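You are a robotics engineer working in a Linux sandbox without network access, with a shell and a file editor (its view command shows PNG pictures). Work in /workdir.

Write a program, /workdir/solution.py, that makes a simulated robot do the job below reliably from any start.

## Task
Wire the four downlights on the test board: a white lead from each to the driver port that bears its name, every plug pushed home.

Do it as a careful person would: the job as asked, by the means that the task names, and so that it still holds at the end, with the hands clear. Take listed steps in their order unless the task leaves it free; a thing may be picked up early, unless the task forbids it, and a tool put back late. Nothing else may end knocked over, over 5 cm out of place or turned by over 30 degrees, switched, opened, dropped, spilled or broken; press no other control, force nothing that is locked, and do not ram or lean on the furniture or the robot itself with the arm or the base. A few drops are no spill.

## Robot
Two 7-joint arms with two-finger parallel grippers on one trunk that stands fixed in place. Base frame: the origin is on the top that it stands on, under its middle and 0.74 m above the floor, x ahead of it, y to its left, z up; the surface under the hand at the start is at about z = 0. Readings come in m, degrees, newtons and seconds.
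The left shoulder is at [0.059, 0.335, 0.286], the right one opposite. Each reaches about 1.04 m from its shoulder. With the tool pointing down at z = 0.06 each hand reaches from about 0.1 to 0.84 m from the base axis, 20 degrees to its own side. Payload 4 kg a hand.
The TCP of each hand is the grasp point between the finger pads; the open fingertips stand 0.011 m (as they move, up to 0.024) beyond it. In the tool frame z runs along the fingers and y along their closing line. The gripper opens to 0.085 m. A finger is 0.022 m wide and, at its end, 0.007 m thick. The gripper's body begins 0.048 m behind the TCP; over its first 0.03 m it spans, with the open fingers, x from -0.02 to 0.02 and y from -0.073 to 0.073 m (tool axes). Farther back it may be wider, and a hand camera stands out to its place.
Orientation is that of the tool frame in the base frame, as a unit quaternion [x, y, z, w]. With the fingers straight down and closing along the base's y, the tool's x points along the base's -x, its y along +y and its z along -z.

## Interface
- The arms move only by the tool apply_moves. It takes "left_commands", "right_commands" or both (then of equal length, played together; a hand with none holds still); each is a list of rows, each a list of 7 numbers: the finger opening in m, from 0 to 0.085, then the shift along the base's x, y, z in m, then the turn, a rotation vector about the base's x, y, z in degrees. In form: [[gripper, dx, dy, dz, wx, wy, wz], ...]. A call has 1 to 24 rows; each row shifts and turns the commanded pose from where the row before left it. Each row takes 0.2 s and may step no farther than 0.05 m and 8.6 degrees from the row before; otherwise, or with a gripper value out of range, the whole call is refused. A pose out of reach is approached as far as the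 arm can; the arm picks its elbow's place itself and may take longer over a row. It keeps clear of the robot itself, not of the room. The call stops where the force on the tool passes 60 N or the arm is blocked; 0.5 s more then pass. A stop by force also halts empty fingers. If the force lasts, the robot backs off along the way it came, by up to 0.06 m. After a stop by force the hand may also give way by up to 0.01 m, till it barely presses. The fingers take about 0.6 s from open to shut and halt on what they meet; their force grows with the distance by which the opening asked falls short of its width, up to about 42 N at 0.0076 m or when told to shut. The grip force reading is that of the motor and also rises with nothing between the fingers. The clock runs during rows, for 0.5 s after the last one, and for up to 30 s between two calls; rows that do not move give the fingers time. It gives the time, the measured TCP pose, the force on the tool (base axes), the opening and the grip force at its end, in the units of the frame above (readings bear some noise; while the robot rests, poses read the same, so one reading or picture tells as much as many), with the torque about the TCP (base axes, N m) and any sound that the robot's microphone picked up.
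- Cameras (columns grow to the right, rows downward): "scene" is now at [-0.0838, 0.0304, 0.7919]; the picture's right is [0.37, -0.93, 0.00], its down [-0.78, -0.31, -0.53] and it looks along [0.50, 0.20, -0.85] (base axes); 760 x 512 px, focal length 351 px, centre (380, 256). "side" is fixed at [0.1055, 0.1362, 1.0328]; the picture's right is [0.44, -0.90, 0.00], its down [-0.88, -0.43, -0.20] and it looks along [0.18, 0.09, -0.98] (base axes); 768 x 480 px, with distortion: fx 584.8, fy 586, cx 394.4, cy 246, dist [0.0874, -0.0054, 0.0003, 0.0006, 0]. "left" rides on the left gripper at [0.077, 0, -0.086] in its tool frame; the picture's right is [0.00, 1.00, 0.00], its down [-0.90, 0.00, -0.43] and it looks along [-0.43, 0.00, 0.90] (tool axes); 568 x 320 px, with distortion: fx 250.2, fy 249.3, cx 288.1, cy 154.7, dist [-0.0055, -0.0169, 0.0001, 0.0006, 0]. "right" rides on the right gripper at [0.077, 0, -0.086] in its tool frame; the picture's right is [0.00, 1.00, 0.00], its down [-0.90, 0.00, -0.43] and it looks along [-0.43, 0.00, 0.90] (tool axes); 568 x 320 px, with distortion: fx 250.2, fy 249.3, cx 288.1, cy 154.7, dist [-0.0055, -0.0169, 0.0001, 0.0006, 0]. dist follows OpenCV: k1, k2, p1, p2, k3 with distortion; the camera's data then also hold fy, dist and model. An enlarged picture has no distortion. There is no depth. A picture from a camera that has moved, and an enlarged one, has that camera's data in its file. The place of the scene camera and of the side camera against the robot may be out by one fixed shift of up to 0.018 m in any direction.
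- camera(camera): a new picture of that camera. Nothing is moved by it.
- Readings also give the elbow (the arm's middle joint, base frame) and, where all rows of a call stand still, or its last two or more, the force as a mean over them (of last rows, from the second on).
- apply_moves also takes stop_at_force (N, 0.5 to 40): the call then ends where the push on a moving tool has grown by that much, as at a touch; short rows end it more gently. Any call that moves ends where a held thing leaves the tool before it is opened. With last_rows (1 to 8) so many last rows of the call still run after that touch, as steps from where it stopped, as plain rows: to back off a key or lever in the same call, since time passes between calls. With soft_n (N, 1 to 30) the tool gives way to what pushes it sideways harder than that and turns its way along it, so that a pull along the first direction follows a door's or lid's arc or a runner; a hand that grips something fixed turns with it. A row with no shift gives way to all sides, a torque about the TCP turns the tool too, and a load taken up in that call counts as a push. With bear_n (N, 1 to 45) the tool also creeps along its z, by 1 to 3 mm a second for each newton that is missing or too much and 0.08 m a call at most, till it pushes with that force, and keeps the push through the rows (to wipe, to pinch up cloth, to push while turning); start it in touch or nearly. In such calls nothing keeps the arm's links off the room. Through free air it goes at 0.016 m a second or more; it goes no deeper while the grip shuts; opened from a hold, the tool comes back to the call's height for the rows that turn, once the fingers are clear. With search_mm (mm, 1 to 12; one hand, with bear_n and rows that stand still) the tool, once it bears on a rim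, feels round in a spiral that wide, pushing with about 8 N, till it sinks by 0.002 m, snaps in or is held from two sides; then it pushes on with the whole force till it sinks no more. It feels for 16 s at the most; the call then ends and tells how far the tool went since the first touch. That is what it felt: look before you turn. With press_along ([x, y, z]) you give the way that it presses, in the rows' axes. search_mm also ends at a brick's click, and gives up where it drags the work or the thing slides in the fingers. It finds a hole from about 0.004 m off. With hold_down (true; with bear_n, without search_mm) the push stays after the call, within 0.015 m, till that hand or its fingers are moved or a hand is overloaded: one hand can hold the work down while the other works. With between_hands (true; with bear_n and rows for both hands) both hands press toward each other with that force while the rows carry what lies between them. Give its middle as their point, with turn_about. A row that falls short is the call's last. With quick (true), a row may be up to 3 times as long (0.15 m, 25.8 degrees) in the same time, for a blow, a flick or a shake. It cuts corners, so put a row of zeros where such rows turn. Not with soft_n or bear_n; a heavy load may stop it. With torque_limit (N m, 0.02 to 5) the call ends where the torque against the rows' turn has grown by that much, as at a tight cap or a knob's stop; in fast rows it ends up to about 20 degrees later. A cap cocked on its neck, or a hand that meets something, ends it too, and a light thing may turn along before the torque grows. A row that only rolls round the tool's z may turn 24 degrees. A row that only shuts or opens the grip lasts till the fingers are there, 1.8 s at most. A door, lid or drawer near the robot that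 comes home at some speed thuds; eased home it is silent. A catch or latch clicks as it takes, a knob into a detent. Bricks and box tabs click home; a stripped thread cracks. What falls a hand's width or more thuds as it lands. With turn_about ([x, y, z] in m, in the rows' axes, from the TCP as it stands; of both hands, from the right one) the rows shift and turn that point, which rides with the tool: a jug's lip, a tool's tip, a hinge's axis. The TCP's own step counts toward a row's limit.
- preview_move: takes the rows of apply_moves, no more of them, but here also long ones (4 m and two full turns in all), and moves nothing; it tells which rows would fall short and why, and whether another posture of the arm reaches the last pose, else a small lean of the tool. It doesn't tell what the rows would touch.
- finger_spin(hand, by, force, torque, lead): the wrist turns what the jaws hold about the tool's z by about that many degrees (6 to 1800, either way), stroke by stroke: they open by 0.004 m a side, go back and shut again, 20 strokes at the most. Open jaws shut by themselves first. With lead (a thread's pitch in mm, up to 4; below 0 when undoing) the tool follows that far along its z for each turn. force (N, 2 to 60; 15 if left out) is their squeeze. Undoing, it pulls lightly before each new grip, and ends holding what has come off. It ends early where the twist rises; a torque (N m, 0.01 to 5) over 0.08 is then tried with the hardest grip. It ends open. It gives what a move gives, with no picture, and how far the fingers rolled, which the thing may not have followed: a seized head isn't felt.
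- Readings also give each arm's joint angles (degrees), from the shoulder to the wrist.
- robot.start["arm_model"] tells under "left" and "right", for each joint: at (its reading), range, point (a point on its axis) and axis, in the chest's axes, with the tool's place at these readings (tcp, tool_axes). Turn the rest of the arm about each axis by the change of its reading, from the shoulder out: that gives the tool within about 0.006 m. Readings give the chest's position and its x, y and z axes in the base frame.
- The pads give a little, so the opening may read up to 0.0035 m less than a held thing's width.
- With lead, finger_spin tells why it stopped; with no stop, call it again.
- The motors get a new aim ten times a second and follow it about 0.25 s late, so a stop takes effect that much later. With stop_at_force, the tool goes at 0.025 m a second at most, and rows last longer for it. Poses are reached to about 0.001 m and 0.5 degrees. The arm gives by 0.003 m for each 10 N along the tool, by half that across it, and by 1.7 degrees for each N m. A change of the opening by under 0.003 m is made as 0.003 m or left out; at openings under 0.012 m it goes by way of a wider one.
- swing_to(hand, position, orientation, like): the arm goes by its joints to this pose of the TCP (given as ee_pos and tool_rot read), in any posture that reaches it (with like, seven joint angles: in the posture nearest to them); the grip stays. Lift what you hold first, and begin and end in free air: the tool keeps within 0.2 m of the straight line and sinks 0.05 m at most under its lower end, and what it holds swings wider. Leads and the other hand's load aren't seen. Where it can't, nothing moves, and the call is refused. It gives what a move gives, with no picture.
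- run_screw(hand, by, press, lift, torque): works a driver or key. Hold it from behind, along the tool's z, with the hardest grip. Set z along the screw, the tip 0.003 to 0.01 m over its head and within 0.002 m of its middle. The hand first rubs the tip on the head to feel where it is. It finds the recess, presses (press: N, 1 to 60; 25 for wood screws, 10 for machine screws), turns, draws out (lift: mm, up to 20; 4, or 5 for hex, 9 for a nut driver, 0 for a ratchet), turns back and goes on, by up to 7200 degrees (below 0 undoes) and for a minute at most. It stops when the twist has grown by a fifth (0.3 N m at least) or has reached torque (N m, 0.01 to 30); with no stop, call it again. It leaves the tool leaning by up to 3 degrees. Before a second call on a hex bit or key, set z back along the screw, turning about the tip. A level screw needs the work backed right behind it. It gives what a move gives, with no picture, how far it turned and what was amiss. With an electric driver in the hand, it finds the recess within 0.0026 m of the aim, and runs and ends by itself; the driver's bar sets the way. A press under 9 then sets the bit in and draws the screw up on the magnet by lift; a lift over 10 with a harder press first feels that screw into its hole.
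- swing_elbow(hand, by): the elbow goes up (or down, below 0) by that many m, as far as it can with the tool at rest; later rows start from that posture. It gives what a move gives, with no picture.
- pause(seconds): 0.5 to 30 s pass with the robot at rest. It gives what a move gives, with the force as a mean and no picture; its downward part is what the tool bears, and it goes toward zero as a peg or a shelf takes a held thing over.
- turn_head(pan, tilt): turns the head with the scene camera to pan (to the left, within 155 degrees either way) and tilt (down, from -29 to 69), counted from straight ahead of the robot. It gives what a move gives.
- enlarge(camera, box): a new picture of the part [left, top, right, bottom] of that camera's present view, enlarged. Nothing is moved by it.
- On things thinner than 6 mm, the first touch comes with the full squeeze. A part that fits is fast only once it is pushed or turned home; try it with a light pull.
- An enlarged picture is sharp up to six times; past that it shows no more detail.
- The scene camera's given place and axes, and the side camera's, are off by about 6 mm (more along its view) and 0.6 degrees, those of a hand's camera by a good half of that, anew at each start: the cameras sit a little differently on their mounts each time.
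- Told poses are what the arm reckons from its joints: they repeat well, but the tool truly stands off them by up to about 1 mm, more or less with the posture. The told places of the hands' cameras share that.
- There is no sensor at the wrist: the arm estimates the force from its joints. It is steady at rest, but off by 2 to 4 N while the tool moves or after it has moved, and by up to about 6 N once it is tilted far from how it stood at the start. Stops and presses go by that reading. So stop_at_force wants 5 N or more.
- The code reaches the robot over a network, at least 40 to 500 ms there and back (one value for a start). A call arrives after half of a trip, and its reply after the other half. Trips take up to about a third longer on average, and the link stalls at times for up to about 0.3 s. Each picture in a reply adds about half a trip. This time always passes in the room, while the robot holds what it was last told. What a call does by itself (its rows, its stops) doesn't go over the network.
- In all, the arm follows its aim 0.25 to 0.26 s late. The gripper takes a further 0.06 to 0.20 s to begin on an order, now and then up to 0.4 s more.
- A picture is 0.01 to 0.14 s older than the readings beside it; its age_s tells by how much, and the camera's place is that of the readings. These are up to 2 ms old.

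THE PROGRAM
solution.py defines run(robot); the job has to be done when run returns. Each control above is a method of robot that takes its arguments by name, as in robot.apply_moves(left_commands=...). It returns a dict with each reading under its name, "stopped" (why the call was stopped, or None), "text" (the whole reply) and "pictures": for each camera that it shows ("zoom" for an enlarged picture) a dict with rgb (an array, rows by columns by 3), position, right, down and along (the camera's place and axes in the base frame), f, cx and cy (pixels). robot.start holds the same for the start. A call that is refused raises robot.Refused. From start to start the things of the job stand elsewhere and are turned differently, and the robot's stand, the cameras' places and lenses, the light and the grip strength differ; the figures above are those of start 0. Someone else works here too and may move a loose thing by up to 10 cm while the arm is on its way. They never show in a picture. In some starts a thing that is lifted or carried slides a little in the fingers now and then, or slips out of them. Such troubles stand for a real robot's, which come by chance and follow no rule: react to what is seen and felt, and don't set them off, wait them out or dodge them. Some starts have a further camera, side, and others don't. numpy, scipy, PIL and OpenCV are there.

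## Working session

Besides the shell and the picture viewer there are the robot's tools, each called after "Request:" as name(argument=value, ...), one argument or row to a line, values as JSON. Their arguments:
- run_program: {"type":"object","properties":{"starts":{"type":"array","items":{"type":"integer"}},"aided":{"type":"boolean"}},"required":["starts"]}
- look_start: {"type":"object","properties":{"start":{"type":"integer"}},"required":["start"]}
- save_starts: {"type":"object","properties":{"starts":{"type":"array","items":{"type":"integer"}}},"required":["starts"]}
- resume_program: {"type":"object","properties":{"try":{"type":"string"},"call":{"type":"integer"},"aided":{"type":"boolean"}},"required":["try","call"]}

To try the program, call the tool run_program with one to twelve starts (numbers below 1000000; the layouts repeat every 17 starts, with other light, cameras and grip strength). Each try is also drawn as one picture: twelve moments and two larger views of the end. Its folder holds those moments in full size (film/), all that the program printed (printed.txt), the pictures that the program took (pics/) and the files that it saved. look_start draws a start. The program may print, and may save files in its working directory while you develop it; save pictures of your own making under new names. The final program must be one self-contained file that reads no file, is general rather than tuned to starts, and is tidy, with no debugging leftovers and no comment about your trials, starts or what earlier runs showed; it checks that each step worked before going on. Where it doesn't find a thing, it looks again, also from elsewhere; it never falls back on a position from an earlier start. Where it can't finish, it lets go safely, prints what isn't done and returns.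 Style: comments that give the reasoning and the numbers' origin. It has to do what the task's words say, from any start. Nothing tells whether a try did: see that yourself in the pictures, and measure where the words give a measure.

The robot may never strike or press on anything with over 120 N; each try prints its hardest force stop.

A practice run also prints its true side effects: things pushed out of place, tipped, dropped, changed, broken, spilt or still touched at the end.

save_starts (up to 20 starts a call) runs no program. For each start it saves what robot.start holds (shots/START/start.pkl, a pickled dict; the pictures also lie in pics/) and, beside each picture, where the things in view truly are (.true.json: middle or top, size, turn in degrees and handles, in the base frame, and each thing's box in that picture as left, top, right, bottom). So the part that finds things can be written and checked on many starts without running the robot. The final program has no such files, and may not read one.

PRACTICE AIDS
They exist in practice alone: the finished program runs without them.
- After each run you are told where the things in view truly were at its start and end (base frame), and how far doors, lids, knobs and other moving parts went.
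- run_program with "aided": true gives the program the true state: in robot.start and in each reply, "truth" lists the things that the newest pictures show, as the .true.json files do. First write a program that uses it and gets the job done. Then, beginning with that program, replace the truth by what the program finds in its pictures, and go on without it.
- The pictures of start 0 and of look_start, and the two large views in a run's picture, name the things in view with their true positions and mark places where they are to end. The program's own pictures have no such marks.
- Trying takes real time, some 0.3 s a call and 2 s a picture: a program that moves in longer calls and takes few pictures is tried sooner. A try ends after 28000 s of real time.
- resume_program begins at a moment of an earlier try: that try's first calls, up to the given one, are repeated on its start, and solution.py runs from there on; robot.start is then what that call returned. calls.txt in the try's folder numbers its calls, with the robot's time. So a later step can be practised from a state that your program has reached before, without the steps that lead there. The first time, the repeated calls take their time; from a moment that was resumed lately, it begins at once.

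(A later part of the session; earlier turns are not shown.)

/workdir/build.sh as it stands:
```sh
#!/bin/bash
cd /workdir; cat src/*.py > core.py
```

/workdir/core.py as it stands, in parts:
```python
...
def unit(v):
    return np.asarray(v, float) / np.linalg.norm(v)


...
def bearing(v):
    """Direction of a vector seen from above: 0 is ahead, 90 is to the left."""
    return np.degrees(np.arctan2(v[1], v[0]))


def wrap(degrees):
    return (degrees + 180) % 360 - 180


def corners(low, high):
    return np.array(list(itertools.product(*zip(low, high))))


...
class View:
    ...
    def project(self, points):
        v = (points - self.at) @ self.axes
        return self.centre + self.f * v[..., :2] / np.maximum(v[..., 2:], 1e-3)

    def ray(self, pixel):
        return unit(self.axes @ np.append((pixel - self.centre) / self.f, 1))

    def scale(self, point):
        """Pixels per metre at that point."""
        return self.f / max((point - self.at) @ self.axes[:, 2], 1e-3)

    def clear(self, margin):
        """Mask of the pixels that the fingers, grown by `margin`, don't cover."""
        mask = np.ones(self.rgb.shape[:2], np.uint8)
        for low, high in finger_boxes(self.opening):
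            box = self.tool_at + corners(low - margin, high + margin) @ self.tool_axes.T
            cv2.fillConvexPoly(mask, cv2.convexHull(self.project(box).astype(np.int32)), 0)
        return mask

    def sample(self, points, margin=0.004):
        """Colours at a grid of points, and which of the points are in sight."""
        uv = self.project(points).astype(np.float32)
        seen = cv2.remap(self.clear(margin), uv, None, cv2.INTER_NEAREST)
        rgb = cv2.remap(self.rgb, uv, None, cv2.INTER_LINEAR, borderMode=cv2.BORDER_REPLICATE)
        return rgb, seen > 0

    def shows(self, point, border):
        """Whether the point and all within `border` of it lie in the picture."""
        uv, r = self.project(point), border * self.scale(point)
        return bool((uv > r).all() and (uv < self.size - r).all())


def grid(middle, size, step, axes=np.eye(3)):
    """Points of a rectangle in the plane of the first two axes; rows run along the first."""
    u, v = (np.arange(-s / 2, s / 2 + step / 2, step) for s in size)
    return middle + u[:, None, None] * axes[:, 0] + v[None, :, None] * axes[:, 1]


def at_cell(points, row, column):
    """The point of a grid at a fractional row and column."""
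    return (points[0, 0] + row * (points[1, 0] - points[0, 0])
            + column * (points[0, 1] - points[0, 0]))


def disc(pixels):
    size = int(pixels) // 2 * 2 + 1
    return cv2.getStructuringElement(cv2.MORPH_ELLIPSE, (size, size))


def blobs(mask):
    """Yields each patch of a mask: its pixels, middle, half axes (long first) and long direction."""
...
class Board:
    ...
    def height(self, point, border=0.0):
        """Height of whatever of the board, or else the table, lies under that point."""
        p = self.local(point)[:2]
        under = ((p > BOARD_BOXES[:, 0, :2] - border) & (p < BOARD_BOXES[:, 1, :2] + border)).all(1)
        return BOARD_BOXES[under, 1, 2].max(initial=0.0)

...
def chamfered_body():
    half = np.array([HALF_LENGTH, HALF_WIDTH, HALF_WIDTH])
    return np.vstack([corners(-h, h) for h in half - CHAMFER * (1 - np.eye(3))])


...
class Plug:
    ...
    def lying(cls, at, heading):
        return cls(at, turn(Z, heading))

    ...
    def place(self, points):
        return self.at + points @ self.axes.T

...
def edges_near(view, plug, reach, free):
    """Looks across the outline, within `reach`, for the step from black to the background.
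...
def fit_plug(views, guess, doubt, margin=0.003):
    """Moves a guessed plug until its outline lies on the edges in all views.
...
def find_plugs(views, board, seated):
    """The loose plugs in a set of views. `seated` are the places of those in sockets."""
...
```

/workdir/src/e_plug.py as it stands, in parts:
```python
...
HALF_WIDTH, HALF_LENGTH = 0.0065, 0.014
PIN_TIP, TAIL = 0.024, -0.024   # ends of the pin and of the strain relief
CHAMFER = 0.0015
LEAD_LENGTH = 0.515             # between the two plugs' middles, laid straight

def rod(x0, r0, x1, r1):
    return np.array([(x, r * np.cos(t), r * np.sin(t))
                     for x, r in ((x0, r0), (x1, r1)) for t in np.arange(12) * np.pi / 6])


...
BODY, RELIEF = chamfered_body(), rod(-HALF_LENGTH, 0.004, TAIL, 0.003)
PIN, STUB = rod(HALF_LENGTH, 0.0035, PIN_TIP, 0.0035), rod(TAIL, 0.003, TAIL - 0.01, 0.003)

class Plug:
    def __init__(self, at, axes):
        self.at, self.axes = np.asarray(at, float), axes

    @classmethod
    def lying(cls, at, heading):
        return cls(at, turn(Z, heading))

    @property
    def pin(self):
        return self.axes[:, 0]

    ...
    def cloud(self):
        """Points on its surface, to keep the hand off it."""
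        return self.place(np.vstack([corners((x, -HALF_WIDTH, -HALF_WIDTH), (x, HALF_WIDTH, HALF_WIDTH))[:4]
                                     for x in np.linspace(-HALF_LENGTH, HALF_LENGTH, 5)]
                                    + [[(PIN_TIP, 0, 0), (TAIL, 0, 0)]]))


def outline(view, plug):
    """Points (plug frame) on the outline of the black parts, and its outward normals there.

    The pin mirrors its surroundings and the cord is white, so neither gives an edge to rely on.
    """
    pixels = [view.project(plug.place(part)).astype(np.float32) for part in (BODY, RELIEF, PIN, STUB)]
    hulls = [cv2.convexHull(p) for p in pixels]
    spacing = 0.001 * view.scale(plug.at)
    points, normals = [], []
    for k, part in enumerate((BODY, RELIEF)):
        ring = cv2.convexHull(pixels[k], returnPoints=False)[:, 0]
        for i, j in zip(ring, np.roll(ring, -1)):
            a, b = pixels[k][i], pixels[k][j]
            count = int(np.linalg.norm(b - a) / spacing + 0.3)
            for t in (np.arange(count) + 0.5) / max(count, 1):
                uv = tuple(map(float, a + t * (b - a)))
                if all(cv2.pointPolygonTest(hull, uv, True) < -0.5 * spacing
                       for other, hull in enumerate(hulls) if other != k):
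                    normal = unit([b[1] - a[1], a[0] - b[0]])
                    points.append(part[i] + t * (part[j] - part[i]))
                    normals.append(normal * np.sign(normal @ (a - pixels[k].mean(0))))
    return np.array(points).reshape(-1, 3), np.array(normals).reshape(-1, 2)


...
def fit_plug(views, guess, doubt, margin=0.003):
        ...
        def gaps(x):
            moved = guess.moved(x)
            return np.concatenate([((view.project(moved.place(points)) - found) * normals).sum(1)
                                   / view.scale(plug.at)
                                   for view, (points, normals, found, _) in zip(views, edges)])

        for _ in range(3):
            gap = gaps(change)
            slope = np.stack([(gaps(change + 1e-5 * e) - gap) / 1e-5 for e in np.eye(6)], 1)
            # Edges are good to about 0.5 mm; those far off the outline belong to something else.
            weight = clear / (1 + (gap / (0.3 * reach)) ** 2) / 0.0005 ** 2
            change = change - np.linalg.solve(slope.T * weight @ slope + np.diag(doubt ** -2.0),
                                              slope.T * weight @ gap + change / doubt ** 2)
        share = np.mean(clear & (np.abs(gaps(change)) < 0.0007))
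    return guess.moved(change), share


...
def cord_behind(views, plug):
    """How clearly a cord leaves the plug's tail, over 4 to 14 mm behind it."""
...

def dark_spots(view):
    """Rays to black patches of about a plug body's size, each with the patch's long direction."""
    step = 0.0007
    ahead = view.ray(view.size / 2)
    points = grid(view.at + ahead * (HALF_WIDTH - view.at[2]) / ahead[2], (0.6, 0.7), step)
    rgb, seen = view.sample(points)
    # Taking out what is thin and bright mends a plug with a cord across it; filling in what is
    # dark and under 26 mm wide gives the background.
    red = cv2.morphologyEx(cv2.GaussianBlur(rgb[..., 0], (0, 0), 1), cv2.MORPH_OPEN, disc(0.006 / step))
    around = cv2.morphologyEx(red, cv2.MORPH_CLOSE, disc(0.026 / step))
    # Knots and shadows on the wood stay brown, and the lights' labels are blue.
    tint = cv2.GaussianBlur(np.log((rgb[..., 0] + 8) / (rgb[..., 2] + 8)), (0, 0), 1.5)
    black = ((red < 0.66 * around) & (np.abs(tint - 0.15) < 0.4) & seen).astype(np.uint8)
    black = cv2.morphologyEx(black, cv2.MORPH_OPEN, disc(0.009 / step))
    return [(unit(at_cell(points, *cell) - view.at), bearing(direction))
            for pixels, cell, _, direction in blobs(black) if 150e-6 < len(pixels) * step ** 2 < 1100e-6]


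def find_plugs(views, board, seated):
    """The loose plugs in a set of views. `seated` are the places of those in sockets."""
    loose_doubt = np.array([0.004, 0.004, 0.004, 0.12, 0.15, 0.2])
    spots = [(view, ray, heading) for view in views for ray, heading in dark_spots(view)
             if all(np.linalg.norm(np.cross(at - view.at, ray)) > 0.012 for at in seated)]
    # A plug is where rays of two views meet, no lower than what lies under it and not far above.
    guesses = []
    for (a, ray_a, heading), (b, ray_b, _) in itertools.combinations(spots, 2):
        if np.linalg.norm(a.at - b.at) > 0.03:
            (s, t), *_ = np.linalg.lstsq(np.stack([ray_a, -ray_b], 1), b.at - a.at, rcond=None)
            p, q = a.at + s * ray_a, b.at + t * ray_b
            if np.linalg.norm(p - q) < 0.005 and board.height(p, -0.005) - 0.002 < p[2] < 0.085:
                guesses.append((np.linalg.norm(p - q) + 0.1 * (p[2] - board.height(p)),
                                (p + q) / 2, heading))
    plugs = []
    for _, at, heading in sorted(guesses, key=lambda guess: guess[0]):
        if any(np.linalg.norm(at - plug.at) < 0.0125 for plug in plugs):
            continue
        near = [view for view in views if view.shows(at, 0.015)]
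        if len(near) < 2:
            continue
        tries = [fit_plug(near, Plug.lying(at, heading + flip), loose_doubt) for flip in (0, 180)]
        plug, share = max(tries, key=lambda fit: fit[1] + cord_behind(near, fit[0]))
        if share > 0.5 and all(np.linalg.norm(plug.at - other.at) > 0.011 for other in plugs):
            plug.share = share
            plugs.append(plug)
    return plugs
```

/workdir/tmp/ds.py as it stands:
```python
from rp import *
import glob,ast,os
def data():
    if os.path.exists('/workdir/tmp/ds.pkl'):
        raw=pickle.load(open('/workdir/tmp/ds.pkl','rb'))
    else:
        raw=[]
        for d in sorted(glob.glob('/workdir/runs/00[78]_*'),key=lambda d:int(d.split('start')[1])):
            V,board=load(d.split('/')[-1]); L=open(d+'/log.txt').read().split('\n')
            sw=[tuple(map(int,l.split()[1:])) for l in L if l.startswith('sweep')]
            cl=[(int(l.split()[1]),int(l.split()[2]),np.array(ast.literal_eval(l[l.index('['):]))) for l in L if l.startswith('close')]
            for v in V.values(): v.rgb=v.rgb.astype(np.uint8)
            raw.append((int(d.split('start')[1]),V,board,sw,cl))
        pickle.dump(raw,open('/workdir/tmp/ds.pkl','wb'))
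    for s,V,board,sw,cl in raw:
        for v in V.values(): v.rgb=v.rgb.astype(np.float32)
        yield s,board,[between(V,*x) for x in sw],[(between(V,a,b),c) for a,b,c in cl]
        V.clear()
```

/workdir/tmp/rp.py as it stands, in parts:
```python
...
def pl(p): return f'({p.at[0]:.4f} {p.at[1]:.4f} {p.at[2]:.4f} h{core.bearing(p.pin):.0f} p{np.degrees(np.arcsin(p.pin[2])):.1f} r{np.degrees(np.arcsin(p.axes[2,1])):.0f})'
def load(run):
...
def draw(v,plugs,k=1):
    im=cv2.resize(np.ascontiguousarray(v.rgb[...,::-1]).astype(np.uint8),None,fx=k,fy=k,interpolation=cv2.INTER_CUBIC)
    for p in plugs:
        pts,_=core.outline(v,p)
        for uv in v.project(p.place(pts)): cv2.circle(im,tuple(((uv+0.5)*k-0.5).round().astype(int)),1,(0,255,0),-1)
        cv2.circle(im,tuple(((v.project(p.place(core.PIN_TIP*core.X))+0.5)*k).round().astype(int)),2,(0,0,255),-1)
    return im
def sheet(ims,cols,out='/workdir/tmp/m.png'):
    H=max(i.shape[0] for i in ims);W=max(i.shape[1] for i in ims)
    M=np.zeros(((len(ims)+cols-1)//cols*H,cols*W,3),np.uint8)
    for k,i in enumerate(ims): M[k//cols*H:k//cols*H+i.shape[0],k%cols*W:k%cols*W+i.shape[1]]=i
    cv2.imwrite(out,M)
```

View /workdir/tmp/m.png

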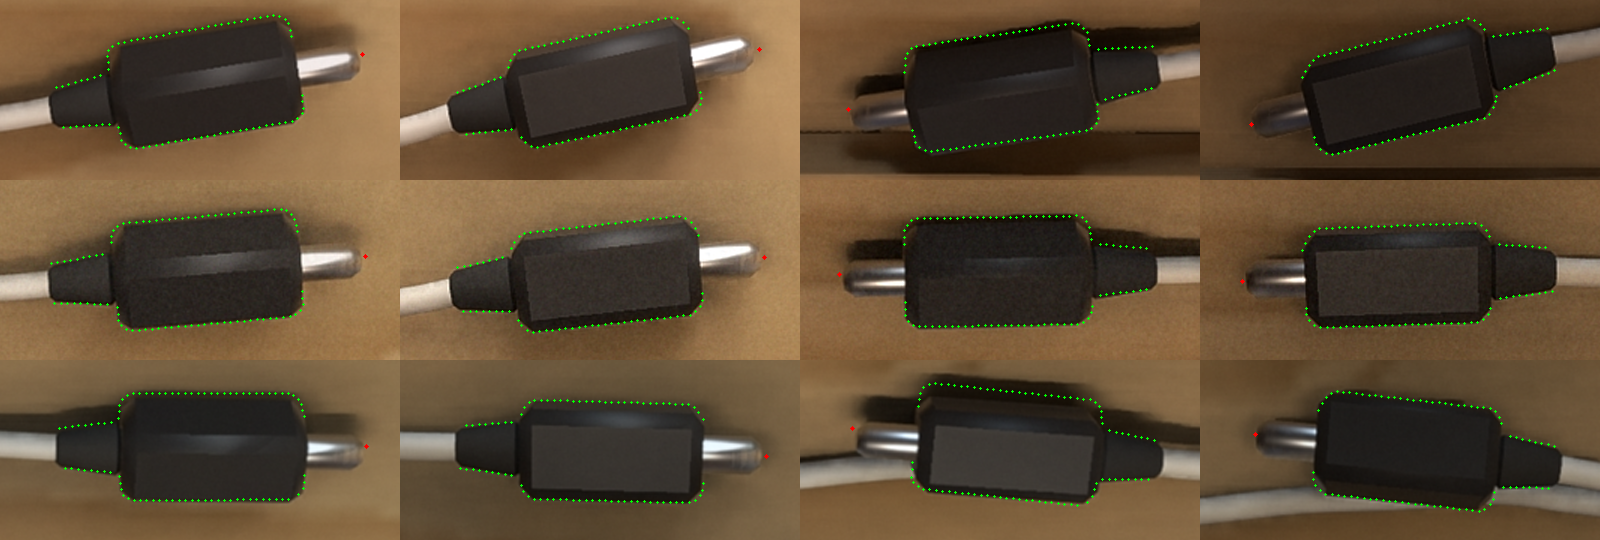

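```bash
cd /workdir/tmp && cat > ev.py <<'EOF'
from ds import *
import time
def one(item):
    s,board,sw,cl=item
    t=time.time()
    T=np.array([c for _,c in cl]); out=[]
    ps=core.find_plugs(sw[0],board,[]); n1=len(ps)
    if len(ps)<8: ps=core.find_plugs(sw[0]+sw[1],board,[])
    dt=time.time()-t
    rows=[]
    for vs,c in cl:
        p=min(ps,key=lambda p:np.linalg.norm(p.at-c))
        if np.linalg.norm(p.at-c)>0.008: out.append(f'MISS{c}'); continue
        if p.pin[1]*(c[1]-0.26)<0: out.append(f'FLIP{c}')
        q,sh=core.fit_plug(vs,p,np.array([0.003, 0.003, 0.003, 0.15, 0.15, 0.1]))
        rows.append(np.r_[(p.at-c)*1000,np.degrees(np.arcsin(p.pin[2])),core.wrap(core.bearing(p.pin)-core.bearing(q.pin)),p.share,(q.at-c)*1000,np.degrees(np.arcsin(q.pin[2])),sh])
    for p in ps:
        if np.linalg.norm(T-p.at,axis=1).min()>0.008: out.append(f'FALSE{pl(p)}{p.share:.2f}')
    R=np.array(rows)
    return s,n1,dt,R,out
if __name__=='__main__':
    A=[]
    for item in data():
        s,n1,dt,R,out=one(item); A.append(R)
        if out or n1!=8 or '-v' in sys.argv: print(s,n1,f'{dt:.1f}s','min share',R[:,5].min().round(2),R[:,10].min().round(2),'max err',abs(R[:,[0,1,2,3,4,6,7,8,9]]).max(0).round(1),*out)
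    A=np.vstack(A); print('cols: survey xyz pitch head share | close xyz pitch share')
    print('mean',A.mean(0).round(2)); print('std ',A.std(0).round(2)); print('max ',abs(A).max(0).round(1),'minshare',A[:,5].min().round(2),A[:,10].min().round(2))
EOF
time python ev.py -v
```

```text
17 6 5.9s min share 0.67 0.85 max err [1.1 0.5 1.2 6.9 1.4 1.2 0.8 1.3 4.5]
18 8 1.9s min share 0.81 0.93 max err [1.3 0.7 1.9 5.8 1.8 1.2 0.5 2.  2.1]
19 9 2.0s min share 0.72 0.83 max err [2.1 0.7 2.5 3.2 1.1 1.7 0.8 1.7 2.4] FALSE(0.2554 0.2869 0.0223 h-90 p-0.5 r-36)0.62
20 8 1.9s min share 0.83 0.92 max err [1.1 1.4 3.1 6.3 2.6 1.4 1.2 1.6 2.8]
21 8 1.8s min share 0.74 0.82 max err [ 2.8  0.9  2.7 19.4  9.8  2.5  1.   1.6  4.4]
22 8 2.0s min share 0.76 0.78 max err [ 2.4  1.   3.  10.4  5.5  1.7  1.   1.7  3. ]
23 8 1.7s min share 0.81 0.87 max err [2.3 1.  3.1 9.7 4.3 2.2 0.8 2.1 5.4]
24 9 1.9s min share 0.65 0.85 max err [2.1 1.  1.7 8.  2.6 1.9 0.5 1.5 3. ] FALSE(0.2525 0.0864 0.0383 h-91 p-1.6 r-35)0.76
25 8 1.8s min share 0.8 0.9 max err [ 1.4  2.5  3.7 11.3  3.5  2.   2.2  1.5  4. ]
26 7 6.4s min share 0.56 0.71 max err [ 2.5  0.8  2.3 26.4 10.2  1.8  0.6  1.1  2.9]
27 8 1.6s min share 0.82 0.92 max err [ 2.8  2.6  2.8 10.9  2.8  2.1  2.8  2.   2.7]
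28 8 1.9s min share 0.51 0.7 max err [ 1.2  1.2  2.3 13.   3.5  0.8  1.6  2.3  6. ]
29 7 5.3s min share 0.83 0.92 max err [0.9 2.  1.6 7.3 1.9 1.  2.2 1.4 2.2]
30 8 1.8s min share 0.7 0.81 max err [1.5 1.2 2.1 7.  2.8 1.8 0.8 1.7 2.6]
31 10 1.8s min share 0.8 0.85 max err [2.4 1.9 2.2 5.4 1.9 1.7 1.3 1.1 3.1] FALSE(0.2538 0.2944 0.0211 h-87 p4.3 r-35)0.56 FALSE(0.2695 0.4951 0.0024 h88 p0.3 r25)0.72
32 8 1.9s min share 0.66 0.78 max err [1.3 3.3 3.2 9.7 3.9 1.4 2.5 3.3 3.8]
33 8 1.8s min share 0.86 0.79 max err [1.  1.4 2.7 5.3 3.  1.1 1.4 1.9 2.6]
cols: survey xyz pitch head share | close xyz pitch share
mean [-0.38 -0.15 -1.4  -0.07 -0.36  0.87 -0.38 -0.37 -1.15 -1.65  0.92]
std  [1.08 1.04 1.   5.44 2.02 0.08 0.99 0.92 0.56 1.12 0.05]
max  [ 2.8  3.3  3.7 26.4 10.2  1.   2.5  2.8  3.3  6.   1. ] minshare 0.51 0.7
real	0m49.537s
user	0m46.380s
sys	0m1.998s
```

```bash
cd /workdir/tmp && cat > t6.py <<'EOF'
from ds import *
for s,board,sw,cl in data():
    E=[]
    for vs,c in cl:
        q,sh=core.fit_plug(vs,core.Plug.lying(c,-90 if c[1]<0.25 else 90),np.array([0.003, 0.003, 0.003, 0.15, 0.15, 0.3]))
        if sh>0.7: E.append((q.at-c)*1000)
    E=np.array(E); v=sw[0][0]
    print(s,E.mean(0).round(1),E.std(0).round(1),'board',((board.at-[0.213,0.26,0])*1000).round(1), 'first/last',E[0].round(1),E[-1].round(1))
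EOF
python t6.py
```

```text
17 [ 0.5 -0.4 -0.8] [0.3 0.3 0.4] board [0.6 0.2 0.6] first/last [ 1.2 -0.5 -0.7] [ 0.3 -0.8 -1.2]
18 [ 0.2 -0.1 -1.3] [0.7 0.3 0.3] board [0.7 0.1 0.2] first/last [ 1.3  0.2 -1. ] [-0.8 -0.4 -1.1]
19 [-0.8 -0.1 -1. ] [0.6 0.4 0.6] board [-0.7  0.   0. ] first/last [-0.3 -0.9 -0.8] [-1.5  0.5 -1.4]
20 [-0.6  0.2 -1.2] [0.3 0.7 0.2] board [-0.3 50.5 -0. ] first/last [-0.5 -0.9 -1.1] [-0.8  1.2 -1.5]
21 [-2.  -0.5 -1.1] [0.3 0.4 0.3] board [-2.1  0.2  0.2] first/last [-1.9  0.  -1.1] [-1.7 -1.  -1.5]
22 [-0.8 -0.6 -1.5] [0.4 0.3 0.3] board [-0.7 -1.3  0.2] first/last [-0.9 -0.7 -1.6] [-0.7 -1.1 -1.6]
23 [-1.2 -0.1 -1.1] [0.6 0.5 0.4] board [-1.3  0.  -0. ] first/last [-0.2  0.2 -0.9] [-1.9 -0.8 -1.5]
24 [-0.8 -0.  -1.1] [0.6 0.3 0.3] board [-0.6 -0.3  0.4] first/last [-0.2  0.1 -0.6] [-2.  -0.1 -1.4]
25 [ 1.3  0.8 -0.9] [0.4 1.  0.4] board [1.7 0.6 0.3] first/last [ 1.5 -0.9 -0.5] [ 1.1  1.6 -0.6]
26 [-1.1 -0.1 -0.8] [0.3 0.3 0.3] board [-0.8  0.3  0.3] first/last [-0.9 -0.3 -0.4] [-1.3 -0.2 -0.7]
27 [ 1.  -1.7 -1. ] [0.7 0.6 0.5] board [ 1.2 -1.2  0.5] first/last [-0.2 -2.1 -0.5] [ 1.6 -0.9 -1. ]
28 [-0.2 -0.9 -1.5] [0.3 0.5 0.4] board [ 0.  -0.7  0.1] first/last [-0.7 -0.9 -1.4] [-0.1 -0.9 -1.1]
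29 [-0.2 -1.7 -1.1] [0.6 0.3 0.3] board [-0.4 -1.4  0.3] first/last [-0.5 -1.5 -0.6] [ 0.8 -2.2 -1.4]
30 [-0.2  0.5 -1. ] [0.8 0.2 1. ] board [-0.2  0.4  0.1] first/last [-0.5  0.1 -0.8] [-0.7  0.5 -1.7]
31 [-0.9  0.7 -0.7] [0.5 0.4 0.2] board [-0.7  0.4  0.1] first/last [-0.2  0.3 -0.5] [-1.4  0.8 -1. ]
32 [-0.2 -1.7 -1.7] [0.6 0.7 0.4] board [ 0.3 -1.4 -0. ] first/last [-1.4 -2.3 -1. ] [ 0.7 -0.5 -1.5]
33 [ 0.4 -0.6 -1.6] [0.5 0.5 0.2] board [ 0.4 -0.6 -0.1] first/last [ 1.1 -1.2 -1.4] [-0.1  0.1 -1.7]
```

```bash
cd /workdir/tmp && cat > t7.py <<'EOF'
from ds import *
import itertools
P=list(itertools.product((0.0065,0.007),(0.014,),(0.0015,0.002,0.0025)))+[(0.0065,0.0135,0.002),(0.0065,0.0145,0.002)]
R={p:[] for p in P}
for s,board,sw,cl in data():
    for vs,c in cl[::3]:
        for p in P:
            core.HALF_WIDTH,core.HALF_LENGTH,core.CHAMFER=p; core.BODY=core.chamfered_body()
            q,sh=core.fit_plug(vs,core.Plug.lying(c,-90 if c[1]<0.25 else 90),np.array([0.003, 0.003, 0.003, 0.15, 0.15, 0.3]))
            g=[]
            for v in vs:
                pts,n,f,cl_=core.edges_near(v,q,0.001,v.clear(0.003)); g+=list((((v.project(q.place(pts))-f)*n).sum(1)/v.scale(q.at))[cl_]*1000)
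            R[p].append([(q.at-c)[2]*1000,np.degrees(np.arcsin(q.pin[2])),sh,np.median(g),np.median(np.abs(g))])
for p in P: print(p,np.median(R[p],0).round(3))
EOF
python t7.py
```

```text
(0.0065, 0.014, 0.0015) [-1.067 -1.598  0.937 -0.017  0.117]
(0.0065, 0.014, 0.002) [-0.516 -0.237  0.84  -0.017  0.078]
(0.0065, 0.014, 0.0025) [-0.099  0.753  0.885 -0.031  0.117]
(0.007, 0.014, 0.0015) [-1.825 -3.115  0.893  0.158  0.184]
(0.007, 0.014, 0.002) [-1.582 -1.917  0.938  0.058  0.105]
(0.007, 0.014, 0.0025) [-1.119 -1.215  0.944  0.007  0.106]
(0.0065, 0.0135, 0.002) [-0.482 -0.245  0.852 -0.018  0.083]
(0.0065, 0.0145, 0.002) [-0.69  -0.65   0.882 -0.031  0.159]
```

```bash
cd /workdir && sed -i 's/^CHAMFER = 0.0015/CHAMFER = 0.002/' src/e_plug.py && ./build.sh && cd tmp && cat > t5.py <<'EOF'
from ds import *
ims=[]
for s,board,sw,cl in data():
    if s in (17,20,28):
        for k in ((0,4) if s!=28 else (2,)):
            vs,c=cl[k]
            p,sh=core.fit_plug(vs,core.Plug.lying(c,-85 if c[1]<0.25 else 95),np.array([0.003, 0.003, 0.003, 0.15, 0.15, 0.2]))
            print(s,pl(p),sh,c)
            for v in vs[:1+(k==0)]:
                im=draw(v,[],1.5)
                pts,n,f,cl_=core.edges_near(v,p,0.001,v.clear(0.003)); g=(((v.project(p.place(pts))-f)*n).sum(1)/v.scale(p.at))
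                for uv,c_,g_ in zip(v.project(p.place(pts)),cl_,g): cv2.circle(im,tuple((uv*1.5).astype(int)),1,(0,0,255) if not c_ else (255,0,0) if abs(g_)>0.0007 else (0,255,0),-1)
                u=(v.project(c)*1.5).astype(int); im=np.pad(im,((120,120),(200,200),(0,0)))
                ims.append(im[u[1]+30:u[1]+210,u[0]:u[0]+400])
sheet(ims,4)
EOF
python t5.py
```

```text
17 (0.3853 -0.0763 0.0071 h-78 p-0.0 r-0) 0.975 [ 0.384 -0.076  0.007]
17 (0.2836 0.4242 0.0074 h104 p-5.0 r0) 0.8170731707317073 [0.283 0.424 0.007]
20 (0.3216 -0.0409 0.0063 h-84 p0.1 r-0) 0.9875776397515528 [ 0.322 -0.04   0.007]
20 (0.3923 0.4566 0.0066 h92 p-0.2 r1) 0.7950310559006211 [0.393 0.456 0.007]
28 (0.4159 0.0335 0.0065 h-92 p-0.4 r-1) 0.7839506172839507 [0.416 0.035 0.007]
```

View /workdir/tmp/m.png

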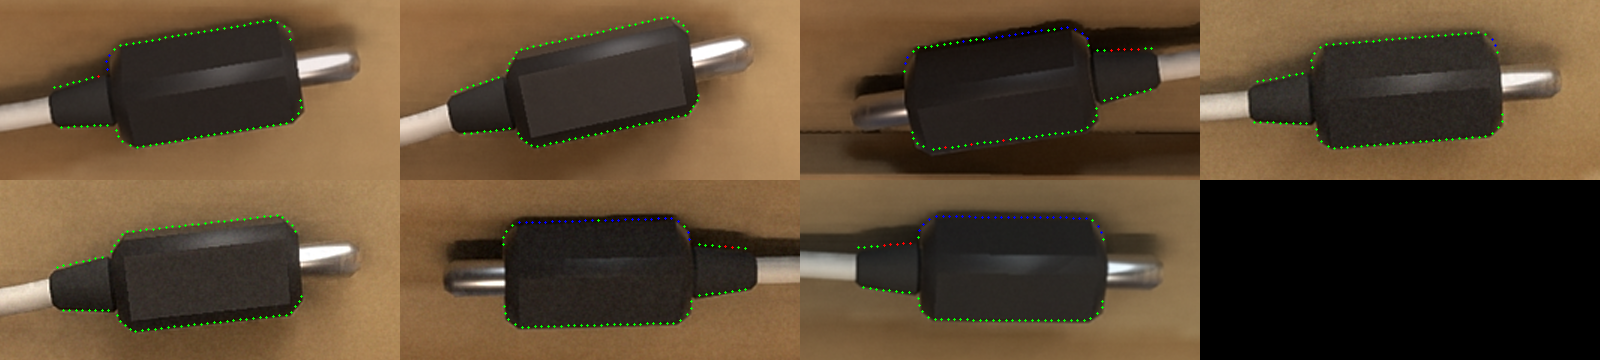

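```bash
cd /workdir && grep '^      # \(9[5-9]\|10[0-8]\|17[7-9]\|18[0-4]\) ' runs/006_start0/log.txt | cut -c1-210; cd tmp; python - <<'EOF'
from rp import *
V,b=load('006_start0')
sheet([draw(V[n],[]) for n in (97,103,173,179)],2)
EOF
```

```text
      # 95 146.9 swing 0  [0.3211, -0.0196, 0.2001] F [-2.7, 0.1, 0.0] o 0.0852 q [-7, 22, -53, 124, -19, 18, 61]
      # 96 148.6 apply 5  [0.3209, -0.0191, 0.0629] F [-0.8, -0.3, -1.1] o 0.0337 q [4, 46, -45, 133, -16, -12, 71]
      # 98 149.8 apply 2  [0.3206, -0.02, 0.0467] F [-0.3, -1.7, -0.8] o 0.0207 q [4, 49, -44, 133, -15, -15, 71]
      # 99 151.5 apply 5 {'stop_at_force': 15} [0.3211, -0.0196, 0.0288] F [0.2, -1.2, -1.1] o 0.0207 q [5, 52, -43, 133, -14, -18, 71]
      # 100 152.9 apply 2  [0.321, -0.0196, 0.0287] F [0.4, -1.0, -1.1] o 0.0128 q [5, 52, -43, 133, -14, -18, 71]
      # 101 158.4 apply 24  [0.2977, 0.0895, 0.1407] F [2.0, -1.3, 0.4] o 0.0133 q [39, 45, 19, 92, -27, 90, -9]
      # 102 160.1 apply 5  [0.2472, 0.0892, 0.0931] F [1.4, 0.5, 1.3] o 0.0133 q [42, 47, 18, 102, -30, 79, -6]
      # 104 161.9 apply 4  [0.2472, 0.0892, 0.0825] F [1.3, 1.2, 0.4] o 0.0133 q [42, 48, 18, 102, -31, 78, -5]
      # 105 167.2 apply 5 {'bear_n': 45, 'search_mm': 5, 'press_along': [0, 0, -1]} [0.2494, 0.0894, 0.0648] F [0.5, 2.5, 1.0] o 0.0128 q [38, 57, 15, 95, -30, 86, -4] the left tool went since the first touch: 
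      # 106 168.4 apply 2  [0.2494, 0.0894, 0.0648] F [1.0, 1.6, 1.3] o 0.0248 q [38, 57, 15, 95, -30, 86, -4]
      # 107 170.1 apply 5  [0.2847, 0.09, 0.1003] F [0.4, 0.2, -0.8] o 0.0248 q [36, 55, 15, 88, -28, 93, -7]
      # 108 171.9 apply 6  [0.2851, 0.0894, 0.2502] F [1.7, 0.7, -1.2] o 0.0248 q [37, 41, 17, 84, -27, 110, -14]
      # 177 280.2 apply 24  [0.3324, 0.3282, 0.1507] F [1.0, 2.3, -2.0] o 0.0128 q [-21, 47, -35, 95, 14, 90, -21]
      # 178 282.2 apply 7  [0.2312, 0.328, 0.0975] F [0.2, 2.8, -1.9] o 0.0128 q [-24, 46, -35, 117, 17, 70, -25]
      # 180 283.7 apply 3  [0.2323, 0.3286, 0.0895] F [0.7, -0.2, -1.9] o 0.0128 q [-23, 48, -34, 117, 17, 70, -25]
      # 181 288.4 apply 5 {'bear_n': 45, 'search_mm': 5, 'press_along': [0, 0, -1]} [0.2329, 0.3289, 0.073] F [0.5, 1.4, 0.6] o 0.0128 q [-21, 53, -32, 113, 18, 72, -25] the left tool went since the first touch
      # 182 289.7 apply 2  [0.2341, 0.3293, 0.0732] F [0.7, -0.1, 0.3] o 0.0248 q [-21, 54, -32, 113, 18, 72, -25]
      # 183 291.3 apply 5  [0.2693, 0.3288, 0.1087] F [0.4, 1.8, -1.2] o 0.0248 q [-21, 51, -33, 106, 15, 82, -23]
      # 184 293.2 apply 6  [0.269, 0.3288, 0.2502] F [2.1, -0.2, -2.1] o 0.0248 q [-24, 35, -37, 100, 8, 101, -19]
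```

View /workdir/tmp/m.png

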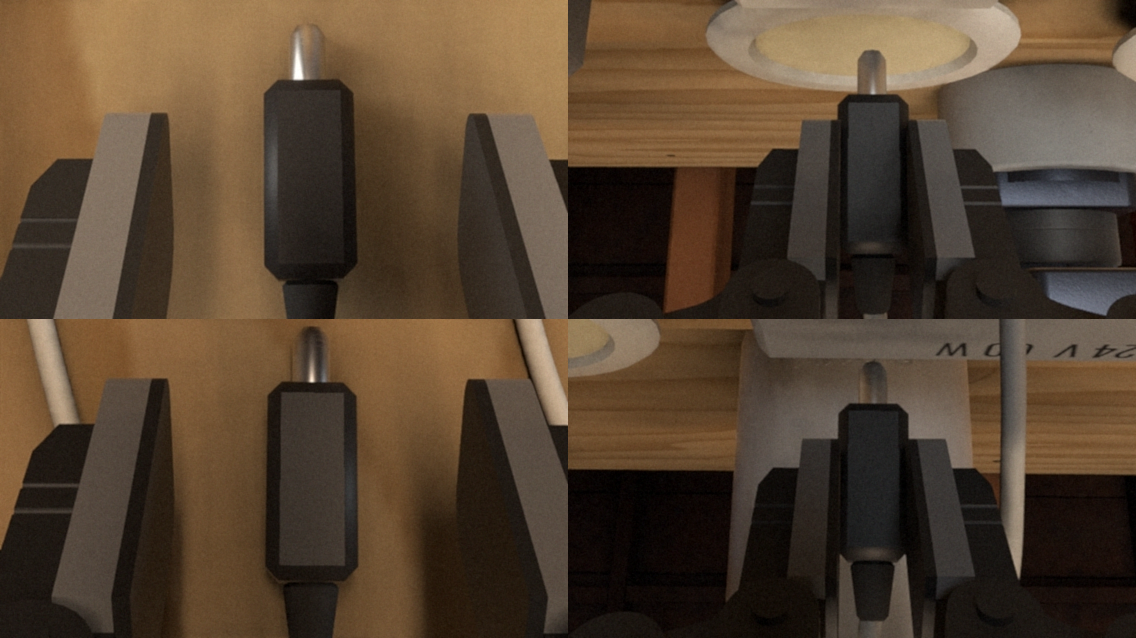

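```bash
cd /workdir && python - <<'EOF'
import pickle
s=pickle.load(open('shots/0/start.pkl','rb'))
print(s['arm_model']['left']['range'])
EOF
python - <<'EOF'
import re
p='/workdir/src/e_plug.py'
s=open(p).read()
s=s.replace('''        self.at, self.axes = np.asarray(at, float), axes

    @classmethod''','''        self.at, self.axes = np.asarray(at, float), axes
        self.lead = None               # number of its lead, once that is known
        self.cords = np.zeros((0, 3))  # points on the other cords about it
        self.trouble = 0               # how often work on it has come to nothing

    @classmethod''')
s=s.replace("PIN, STUB = rod(HALF_LENGTH, 0.0035, PIN_TIP, 0.0035), rod(TAIL, 0.003, TAIL - 0.01, 0.003)",
            "PIN, STUB = rod(HALF_LENGTH, 0.003, PIN_TIP, 0.003), rod(TAIL, 0.003, TAIL - 0.01, 0.003)")
s=s.replace("LEAD_LENGTH = 0.515 ","LEAD_LENGTH = 0.512 ")
s=s.replace('''        return self.place(np.vstack([corners((x, -HALF_WIDTH, -HALF_WIDTH), (x, HALF_WIDTH, HALF_WIDTH))[:4]
                                     for x in np.linspace(-HALF_LENGTH, HALF_LENGTH, 5)]
                                    + [[(PIN_TIP, 0, 0), (TAIL, 0, 0)]]))''','''        sides = (-HALF_WIDTH, HALF_WIDTH)
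        edges = itertools.product(np.linspace(-HALF_LENGTH, HALF_LENGTH, 5), sides, sides)
        return self.place(np.array([*edges, (PIN_TIP, 0, 0), (TAIL, 0, 0)]))''')
s=s.replace("share = np.mean(clear & (np.abs(gaps(change)) < 0.0007))","share = np.mean(clear & (np.abs(gaps(change)) < 0.0008))")
s=s[:s.index('def find_plugs')]
s+='''def guess_plugs(views, board, seated):
    """Rough poses of what may be loose plugs, the likeliest first.

    A plug is where rays of two views meet, no lower than what lies under it and not far above.
    `seated` are the places of the plugs in sockets.
    """
    spots = [(view, ray, heading) for view in views for ray, heading in dark_spots(view)
             if all(np.linalg.norm(np.cross(at - view.at, ray)) > 0.012 for at in seated)]
    meetings = []
    for (a, ray_a, heading), (b, ray_b, _) in itertools.combinations(spots, 2):
        if np.linalg.norm(a.at - b.at) > 0.03:
            (s, t), *_ = np.linalg.lstsq(np.stack([ray_a, -ray_b], 1), b.at - a.at, rcond=None)
            p, q = a.at + s * ray_a, b.at + t * ray_b
            if np.linalg.norm(p - q) < 0.005 and board.height(p, -0.005) - 0.002 < p[2] < 0.1:
                meetings.append(((p + q) / 2, heading))
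    places, guesses = np.array([at for at, _ in meetings]), []
    for at, heading in meetings:
        same = places[np.linalg.norm(places - at, axis=1) < 0.008]
        # Those that many views agree on come first, and those on the bare table.
        guesses.append((0.5 * len(same) ** -1.0 + 20 * abs(at[2] - HALF_WIDTH),
                        Plug.lying(np.median(same, 0), heading)))
    return [plug for _, plug in sorted(guesses, key=lambda guess: guess[0])]


def find_plug(views, guess, others, offsets):
    """The plug in close views of a guess that may be the wrong way round, or None.

    The fit starts at each of the offsets (plug frame) in turn, till it ends on a plug that isn't
    one of the `others`.
    """
    doubt = np.array([0.004, 0.004, 0.004, 0.15, 0.2, 0.25])
    for offset in offsets:
        tries = [fit_plug(views, Plug.lying(guess.place(np.array(offset)), bearing(guess.pin) + flip), doubt)
                 for flip in (0, 180)]
        plug, share = max(tries, key=lambda fit: fit[1] + 0.3 * cord_behind(views, fit[0]))
        plug, share = fit_plug(views, plug, doubt)
        if share > 0.55 and all(apart(plug, other) > 0.011 for other in others):
            return plug
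    return None
'''
s=s.replace('''def outline(view, plug):''','''def apart(plug, other):
    return np.linalg.norm(plug.at - other.at)


def outline(view, plug):''')
open(p,'w').write(s)
EOF
./build.sh; cd tmp; cat > ev.py <<'EOF'
from ds import *
import time
A=[]
_fit=core.fit_plug
last=[0]
def fit(*a,**k):
    r=_fit(*a,**k); last[0]=r[1]; return r
core.fit_plug=fit
for s,board,sw,cl in data():
    t=time.time()
    T=np.array([c for _,c in cl]); out=[]
    gs=core.guess_plugs(sw[0]+(sw[1] if s==29 else []),board,[]); dt=time.time()-t
    U=[]
    for g in gs:
        if all(core.apart(g,u)>0.008 for u in U): U.append(g)
    rank=''.join('T' if np.linalg.norm(T-g.at,axis=1).min()<0.008 else 'f' for g in U)
    for vs,c in cl:
        g=min(U,key=lambda p:np.linalg.norm(p.at-c))
        if np.linalg.norm(g.at-c)>0.008: out.append(f'MISS{c}'); continue
        q=core.find_plug(vs,g,[],[(0,0,0)])
        if q is None: out.append(f'NOFIT{c}{pl(g)}{last[0]:.2f}'); continue
        if q.pin[1]*(c[1]-0.26)<0: out.append(f'FLIP{c}')
        A.append(np.r_[(g.at-q.at)*1000,(core.bearing(g.pin)-core.bearing(q.pin)+90)%180-90,(q.at-c)*1000,np.degrees(np.arcsin(q.pin[2])),last[0]])
    print(s,rank,f'{dt:.1f} {time.time()-t:.1f}',*out)
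A=np.vstack(A); print('cols: guess-fit xyz head | close xyz pitch share')
print('mean',A.mean(0).round(2)); print('std ',A.std(0).round(2)); print('max ',abs(A).max(0).round(1),'minshare',np.sort(A[:,-1])[:6].round(2))
print('guess-fit dist',np.sort(np.linalg.norm(A[:,:3],axis=1))[-12:].round(1))
EOF
python ev.py
```

```text
[[-175.0, 175.0], [-126.0, 126.0], [-175.0, 175.0], [2.0, 145.0], [-175.0, 175.0], [-117.0, 117.0], [-175.0, 175.0]]
17 TTTTTTTf 0.8 1.4 MISS[0.285 0.047 0.007] NOFIT[0.439 0.128 0.007](0.4386 0.1332 0.0038 h74 p0.0 r0)0.42
18 TTTTTTTT 0.7 1.4
19 TTTTTTTTff 0.7 1.3
20 TTTTTTTTTf 0.7 1.3
21 TTTTTfTTT 0.7 1.3
22 TTTTTTTTf 0.7 1.4
23 TTTTTTTT 0.8 1.5
24 TTTTTTTTf 0.8 1.6
25 TTTTTTTTT 0.8 1.6
26 TTTTfTTTT 0.8 1.6
27 TTTTTTTT 0.8 1.6
28 TTTTTTTTf 0.8 1.6
29 TTTTTTTTfT 1.7 2.6
30 TTTTTTTT 0.9 1.7
31 TTTTTTTfTff 0.9 1.7
32 TTTTTTTT 0.9 1.7
33 TTTTTTTT 0.9 1.7
cols: guess-fit xyz head | close xyz pitch share
mean [ 0.71  0.39  1.08 -2.16 -0.27 -0.34 -0.53 -0.53  0.89]
std  [0.78 1.84 1.47 3.83 0.99 0.92 0.5  1.08 0.07]
max  [ 3.4  4.2  5.8 34.3  2.4  2.7  1.9  5.2  1. ] minshare [0.75 0.76 0.76 0.77 0.77 0.78]
guess-fit dist [4.1 4.1 4.3 4.4 4.4 4.6 4.6 4.6 4.7 5.5 5.9 6.8]
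```

```bash
cd /workdir/tmp; cat > t8.py <<'EOF'
from ds import *
from core import *
ims=[]
for s,board,sw,cl in data():
    if s!=17: break
    for view in sw[0]:
        for c in ([0.285,0.047,0.007],[0.439,0.128,0.007]):
            c=np.array(c)
            if not view.shows(c,0.01): continue
            step=0.0007
            rgb,seen=view.sample(grid(c,(0.08,0.1),step))
            red = cv2.morphologyEx(cv2.GaussianBlur(rgb[..., 0], (0, 0), 1), cv2.MORPH_OPEN, disc(0.006 / step))
            around = cv2.morphologyEx(red, cv2.MORPH_CLOSE, disc(0.026 / step))
            tint = cv2.GaussianBlur(np.log((rgb[..., 0] + 8) / (rgb[..., 2] + 8)), (0, 0), 1.5)
            black = ((red < 0.66 * around) & (np.abs(tint - 0.15) < 0.4) & seen).astype(np.uint8)
            b2 = cv2.morphologyEx(black, cv2.MORPH_OPEN, disc(0.009 / step))
            g=lambda a:np.repeat(np.clip(a,0,255)[...,None],3,2)
            ims.append(cv2.resize(np.vstack([rgb[...,::-1]*1.5,g(tint*255),g(black*100+b2*155)]).clip(0,255).astype(np.uint8),None,fx=1.5,fy=1.5))
            print(view.n,c,rgb[57,71].round(),tint[57,71].round(2),(red/around)[57,71].round(2))
sheet(ims,7)
EOF
python t8.py
```

```text
33 [0.285 0.047 0.007] [38. 31. 28.] 0.22 0.67
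33 [0.439 0.128 0.007] [49. 41. 36.] 0.27 0.66
35 [0.285 0.047 0.007] [44. 37. 33.] 0.22 0.69
35 [0.439 0.128 0.007] [56. 47. 41.] 0.27 0.52
37 [0.285 0.047 0.007] [38. 33. 30.] 0.18 0.69
```

View /workdir/tmp/m.png

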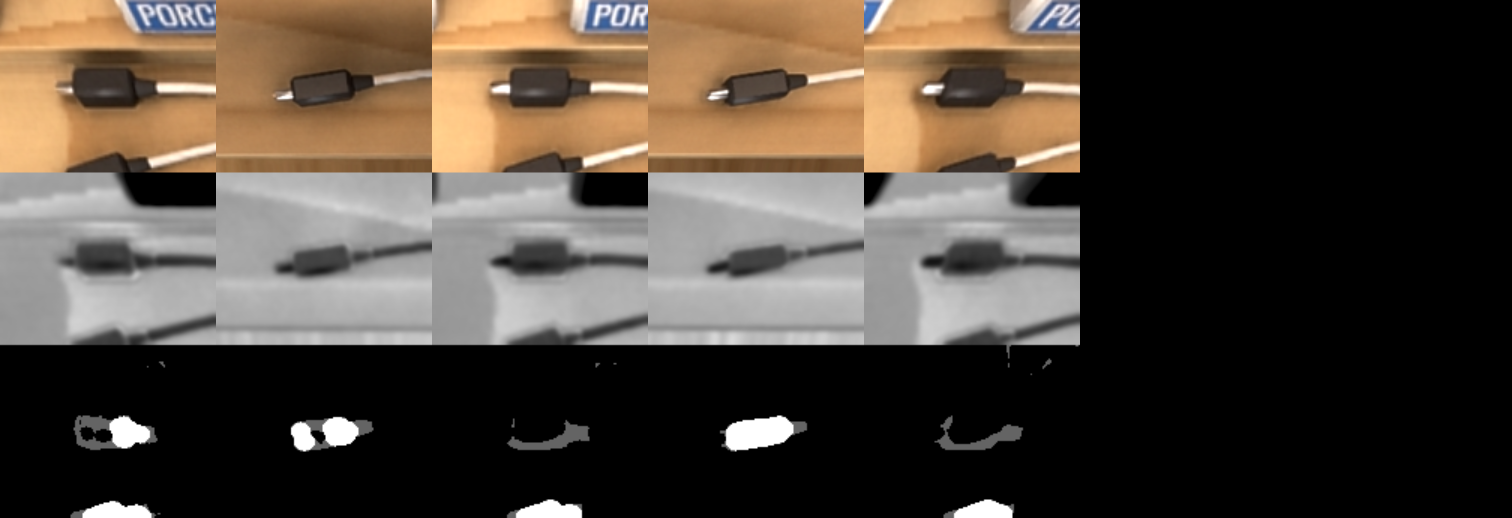

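```bash
cd /workdir && python - <<'EOF'
p='/workdir/src/e_plug.py'
s=open(p).read()
a=s.index('def dark_spots'); b=s.index('def guess_plugs')
s=s[:a]+'''def dark_spots(view):
    """Rays to black patches of about a plug body's size, each with the patch's long direction."""
    step = 0.001
    ahead = view.ray(view.size / 2)
    points = grid(view.at + ahead * (HALF_WIDTH - view.at[2]) / ahead[2], (0.6, 0.7), step)
    rgb, seen = view.sample(points)
    red, _, blue = cv2.split(cv2.GaussianBlur(rgb, (0, 0), 0.8) + 4)
    # Wood stays brown in shadow and in knots, so brown counts as bright.
    tint = red / blue
    # Taking out what is thin and bright mends a plug with a cord across it; filling in what is
    # dark and under 32 mm wide gives the background.
    level = cv2.morphologyEx(red * tint, cv2.MORPH_OPEN, disc(0.006 / step))
    around = cv2.morphologyEx(level, cv2.MORPH_CLOSE, disc(0.032 / step))
    black = (level < 0.56 * around) & (tint > 0.75) & (tint < 1.75) & seen  # labels are bluer
    black = cv2.morphologyEx(black.astype(np.uint8), cv2.MORPH_OPEN, disc(0.009 / step))
    return [(unit(at_cell(points, *cell) - view.at), bearing(direction))
            for pixels, cell, _, direction in blobs(black)
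            if 180e-6 < len(pixels) * step ** 2 < 1300e-6]


'''+s[b:]
s=s.replace('''    places, guesses = np.array([at for at, _ in meetings]), []
    for at, heading in meetings:
        same = places[np.linalg.norm(places - at, axis=1) < 0.008]
        # Those that many views agree on come first, and those on the bare table.
        guesses.append((0.5 * len(same) ** -1.0 + 20 * abs(at[2] - HALF_WIDTH),
                        Plug.lying(np.median(same, 0), heading)))
    return [plug for _, plug in sorted(guesses, key=lambda guess: guess[0])]''','''    guesses = []
    for at, _ in sorted(meetings, key=lambda meeting: abs(meeting[0][2] - HALF_WIDTH)):
        same = [meeting for meeting in meetings if np.linalg.norm(meeting[0] - at) < 0.008]
        # Headings are known up to a half turn, so they are averaged doubled.
        heading = np.angle(sum(np.exp(2j * np.radians(h)) for _, h in same), deg=True) / 2
        guess = Plug.lying(np.median([place for place, _ in same], 0), heading)
        if all(apart(guess, other) > 0.008 for other in guesses):
            guesses.append(guess)
    return guesses''').replace("Rough poses of what may be loose plugs, the likeliest first.","Rough poses of what may be loose plugs, those on the bare table first.")
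open(p,'w').write(s)
EOF
./build.sh; cd tmp; python ev.py
```

```text
17 TTTTTTTT 0.4 1.1
18 TTTTTTTT 0.3 1.2
19 TTTTTTTTffff 0.4 1.2
20 TTTTTTTT 0.4 1.2
21 TTTTTTTTff 0.4 1.2
22 TTTTTTTT 0.4 1.3
23 TTTTTTTT 0.4 1.2
24 TTTTTTTTff 0.4 1.2
25 TTTTTTTTf 0.4 1.2
26 TTTTTTTTf 0.4 1.3
27 TTTTTTTT 0.4 1.3
28 TTTTTTTTf 0.4 1.3
29 TTTTTTTffT 0.8 1.6
30 TTTTTTTT 0.4 1.2
31 TTTTTTTTTff 0.4 1.2
32 TTTTTTTT 0.4 1.2
33 TTTTTTTT 0.4 1.3
cols: guess-fit xyz head | close xyz pitch share
mean [ 0.62  0.34  0.72 -2.27 -0.26 -0.34 -0.53 -0.54  0.89]
std  [0.7  1.25 1.42 1.87 0.99 0.92 0.51 1.05 0.07]
max  [2.8 4.1 5.9 9.  2.4 2.7 1.9 5.2 1. ] minshare [0.73 0.76 0.77 0.77 0.78 0.78]
guess-fit dist [3.3 3.4 3.5 3.5 3.9 4.1 4.2 4.6 4.8 4.9 5.  6.7]
```

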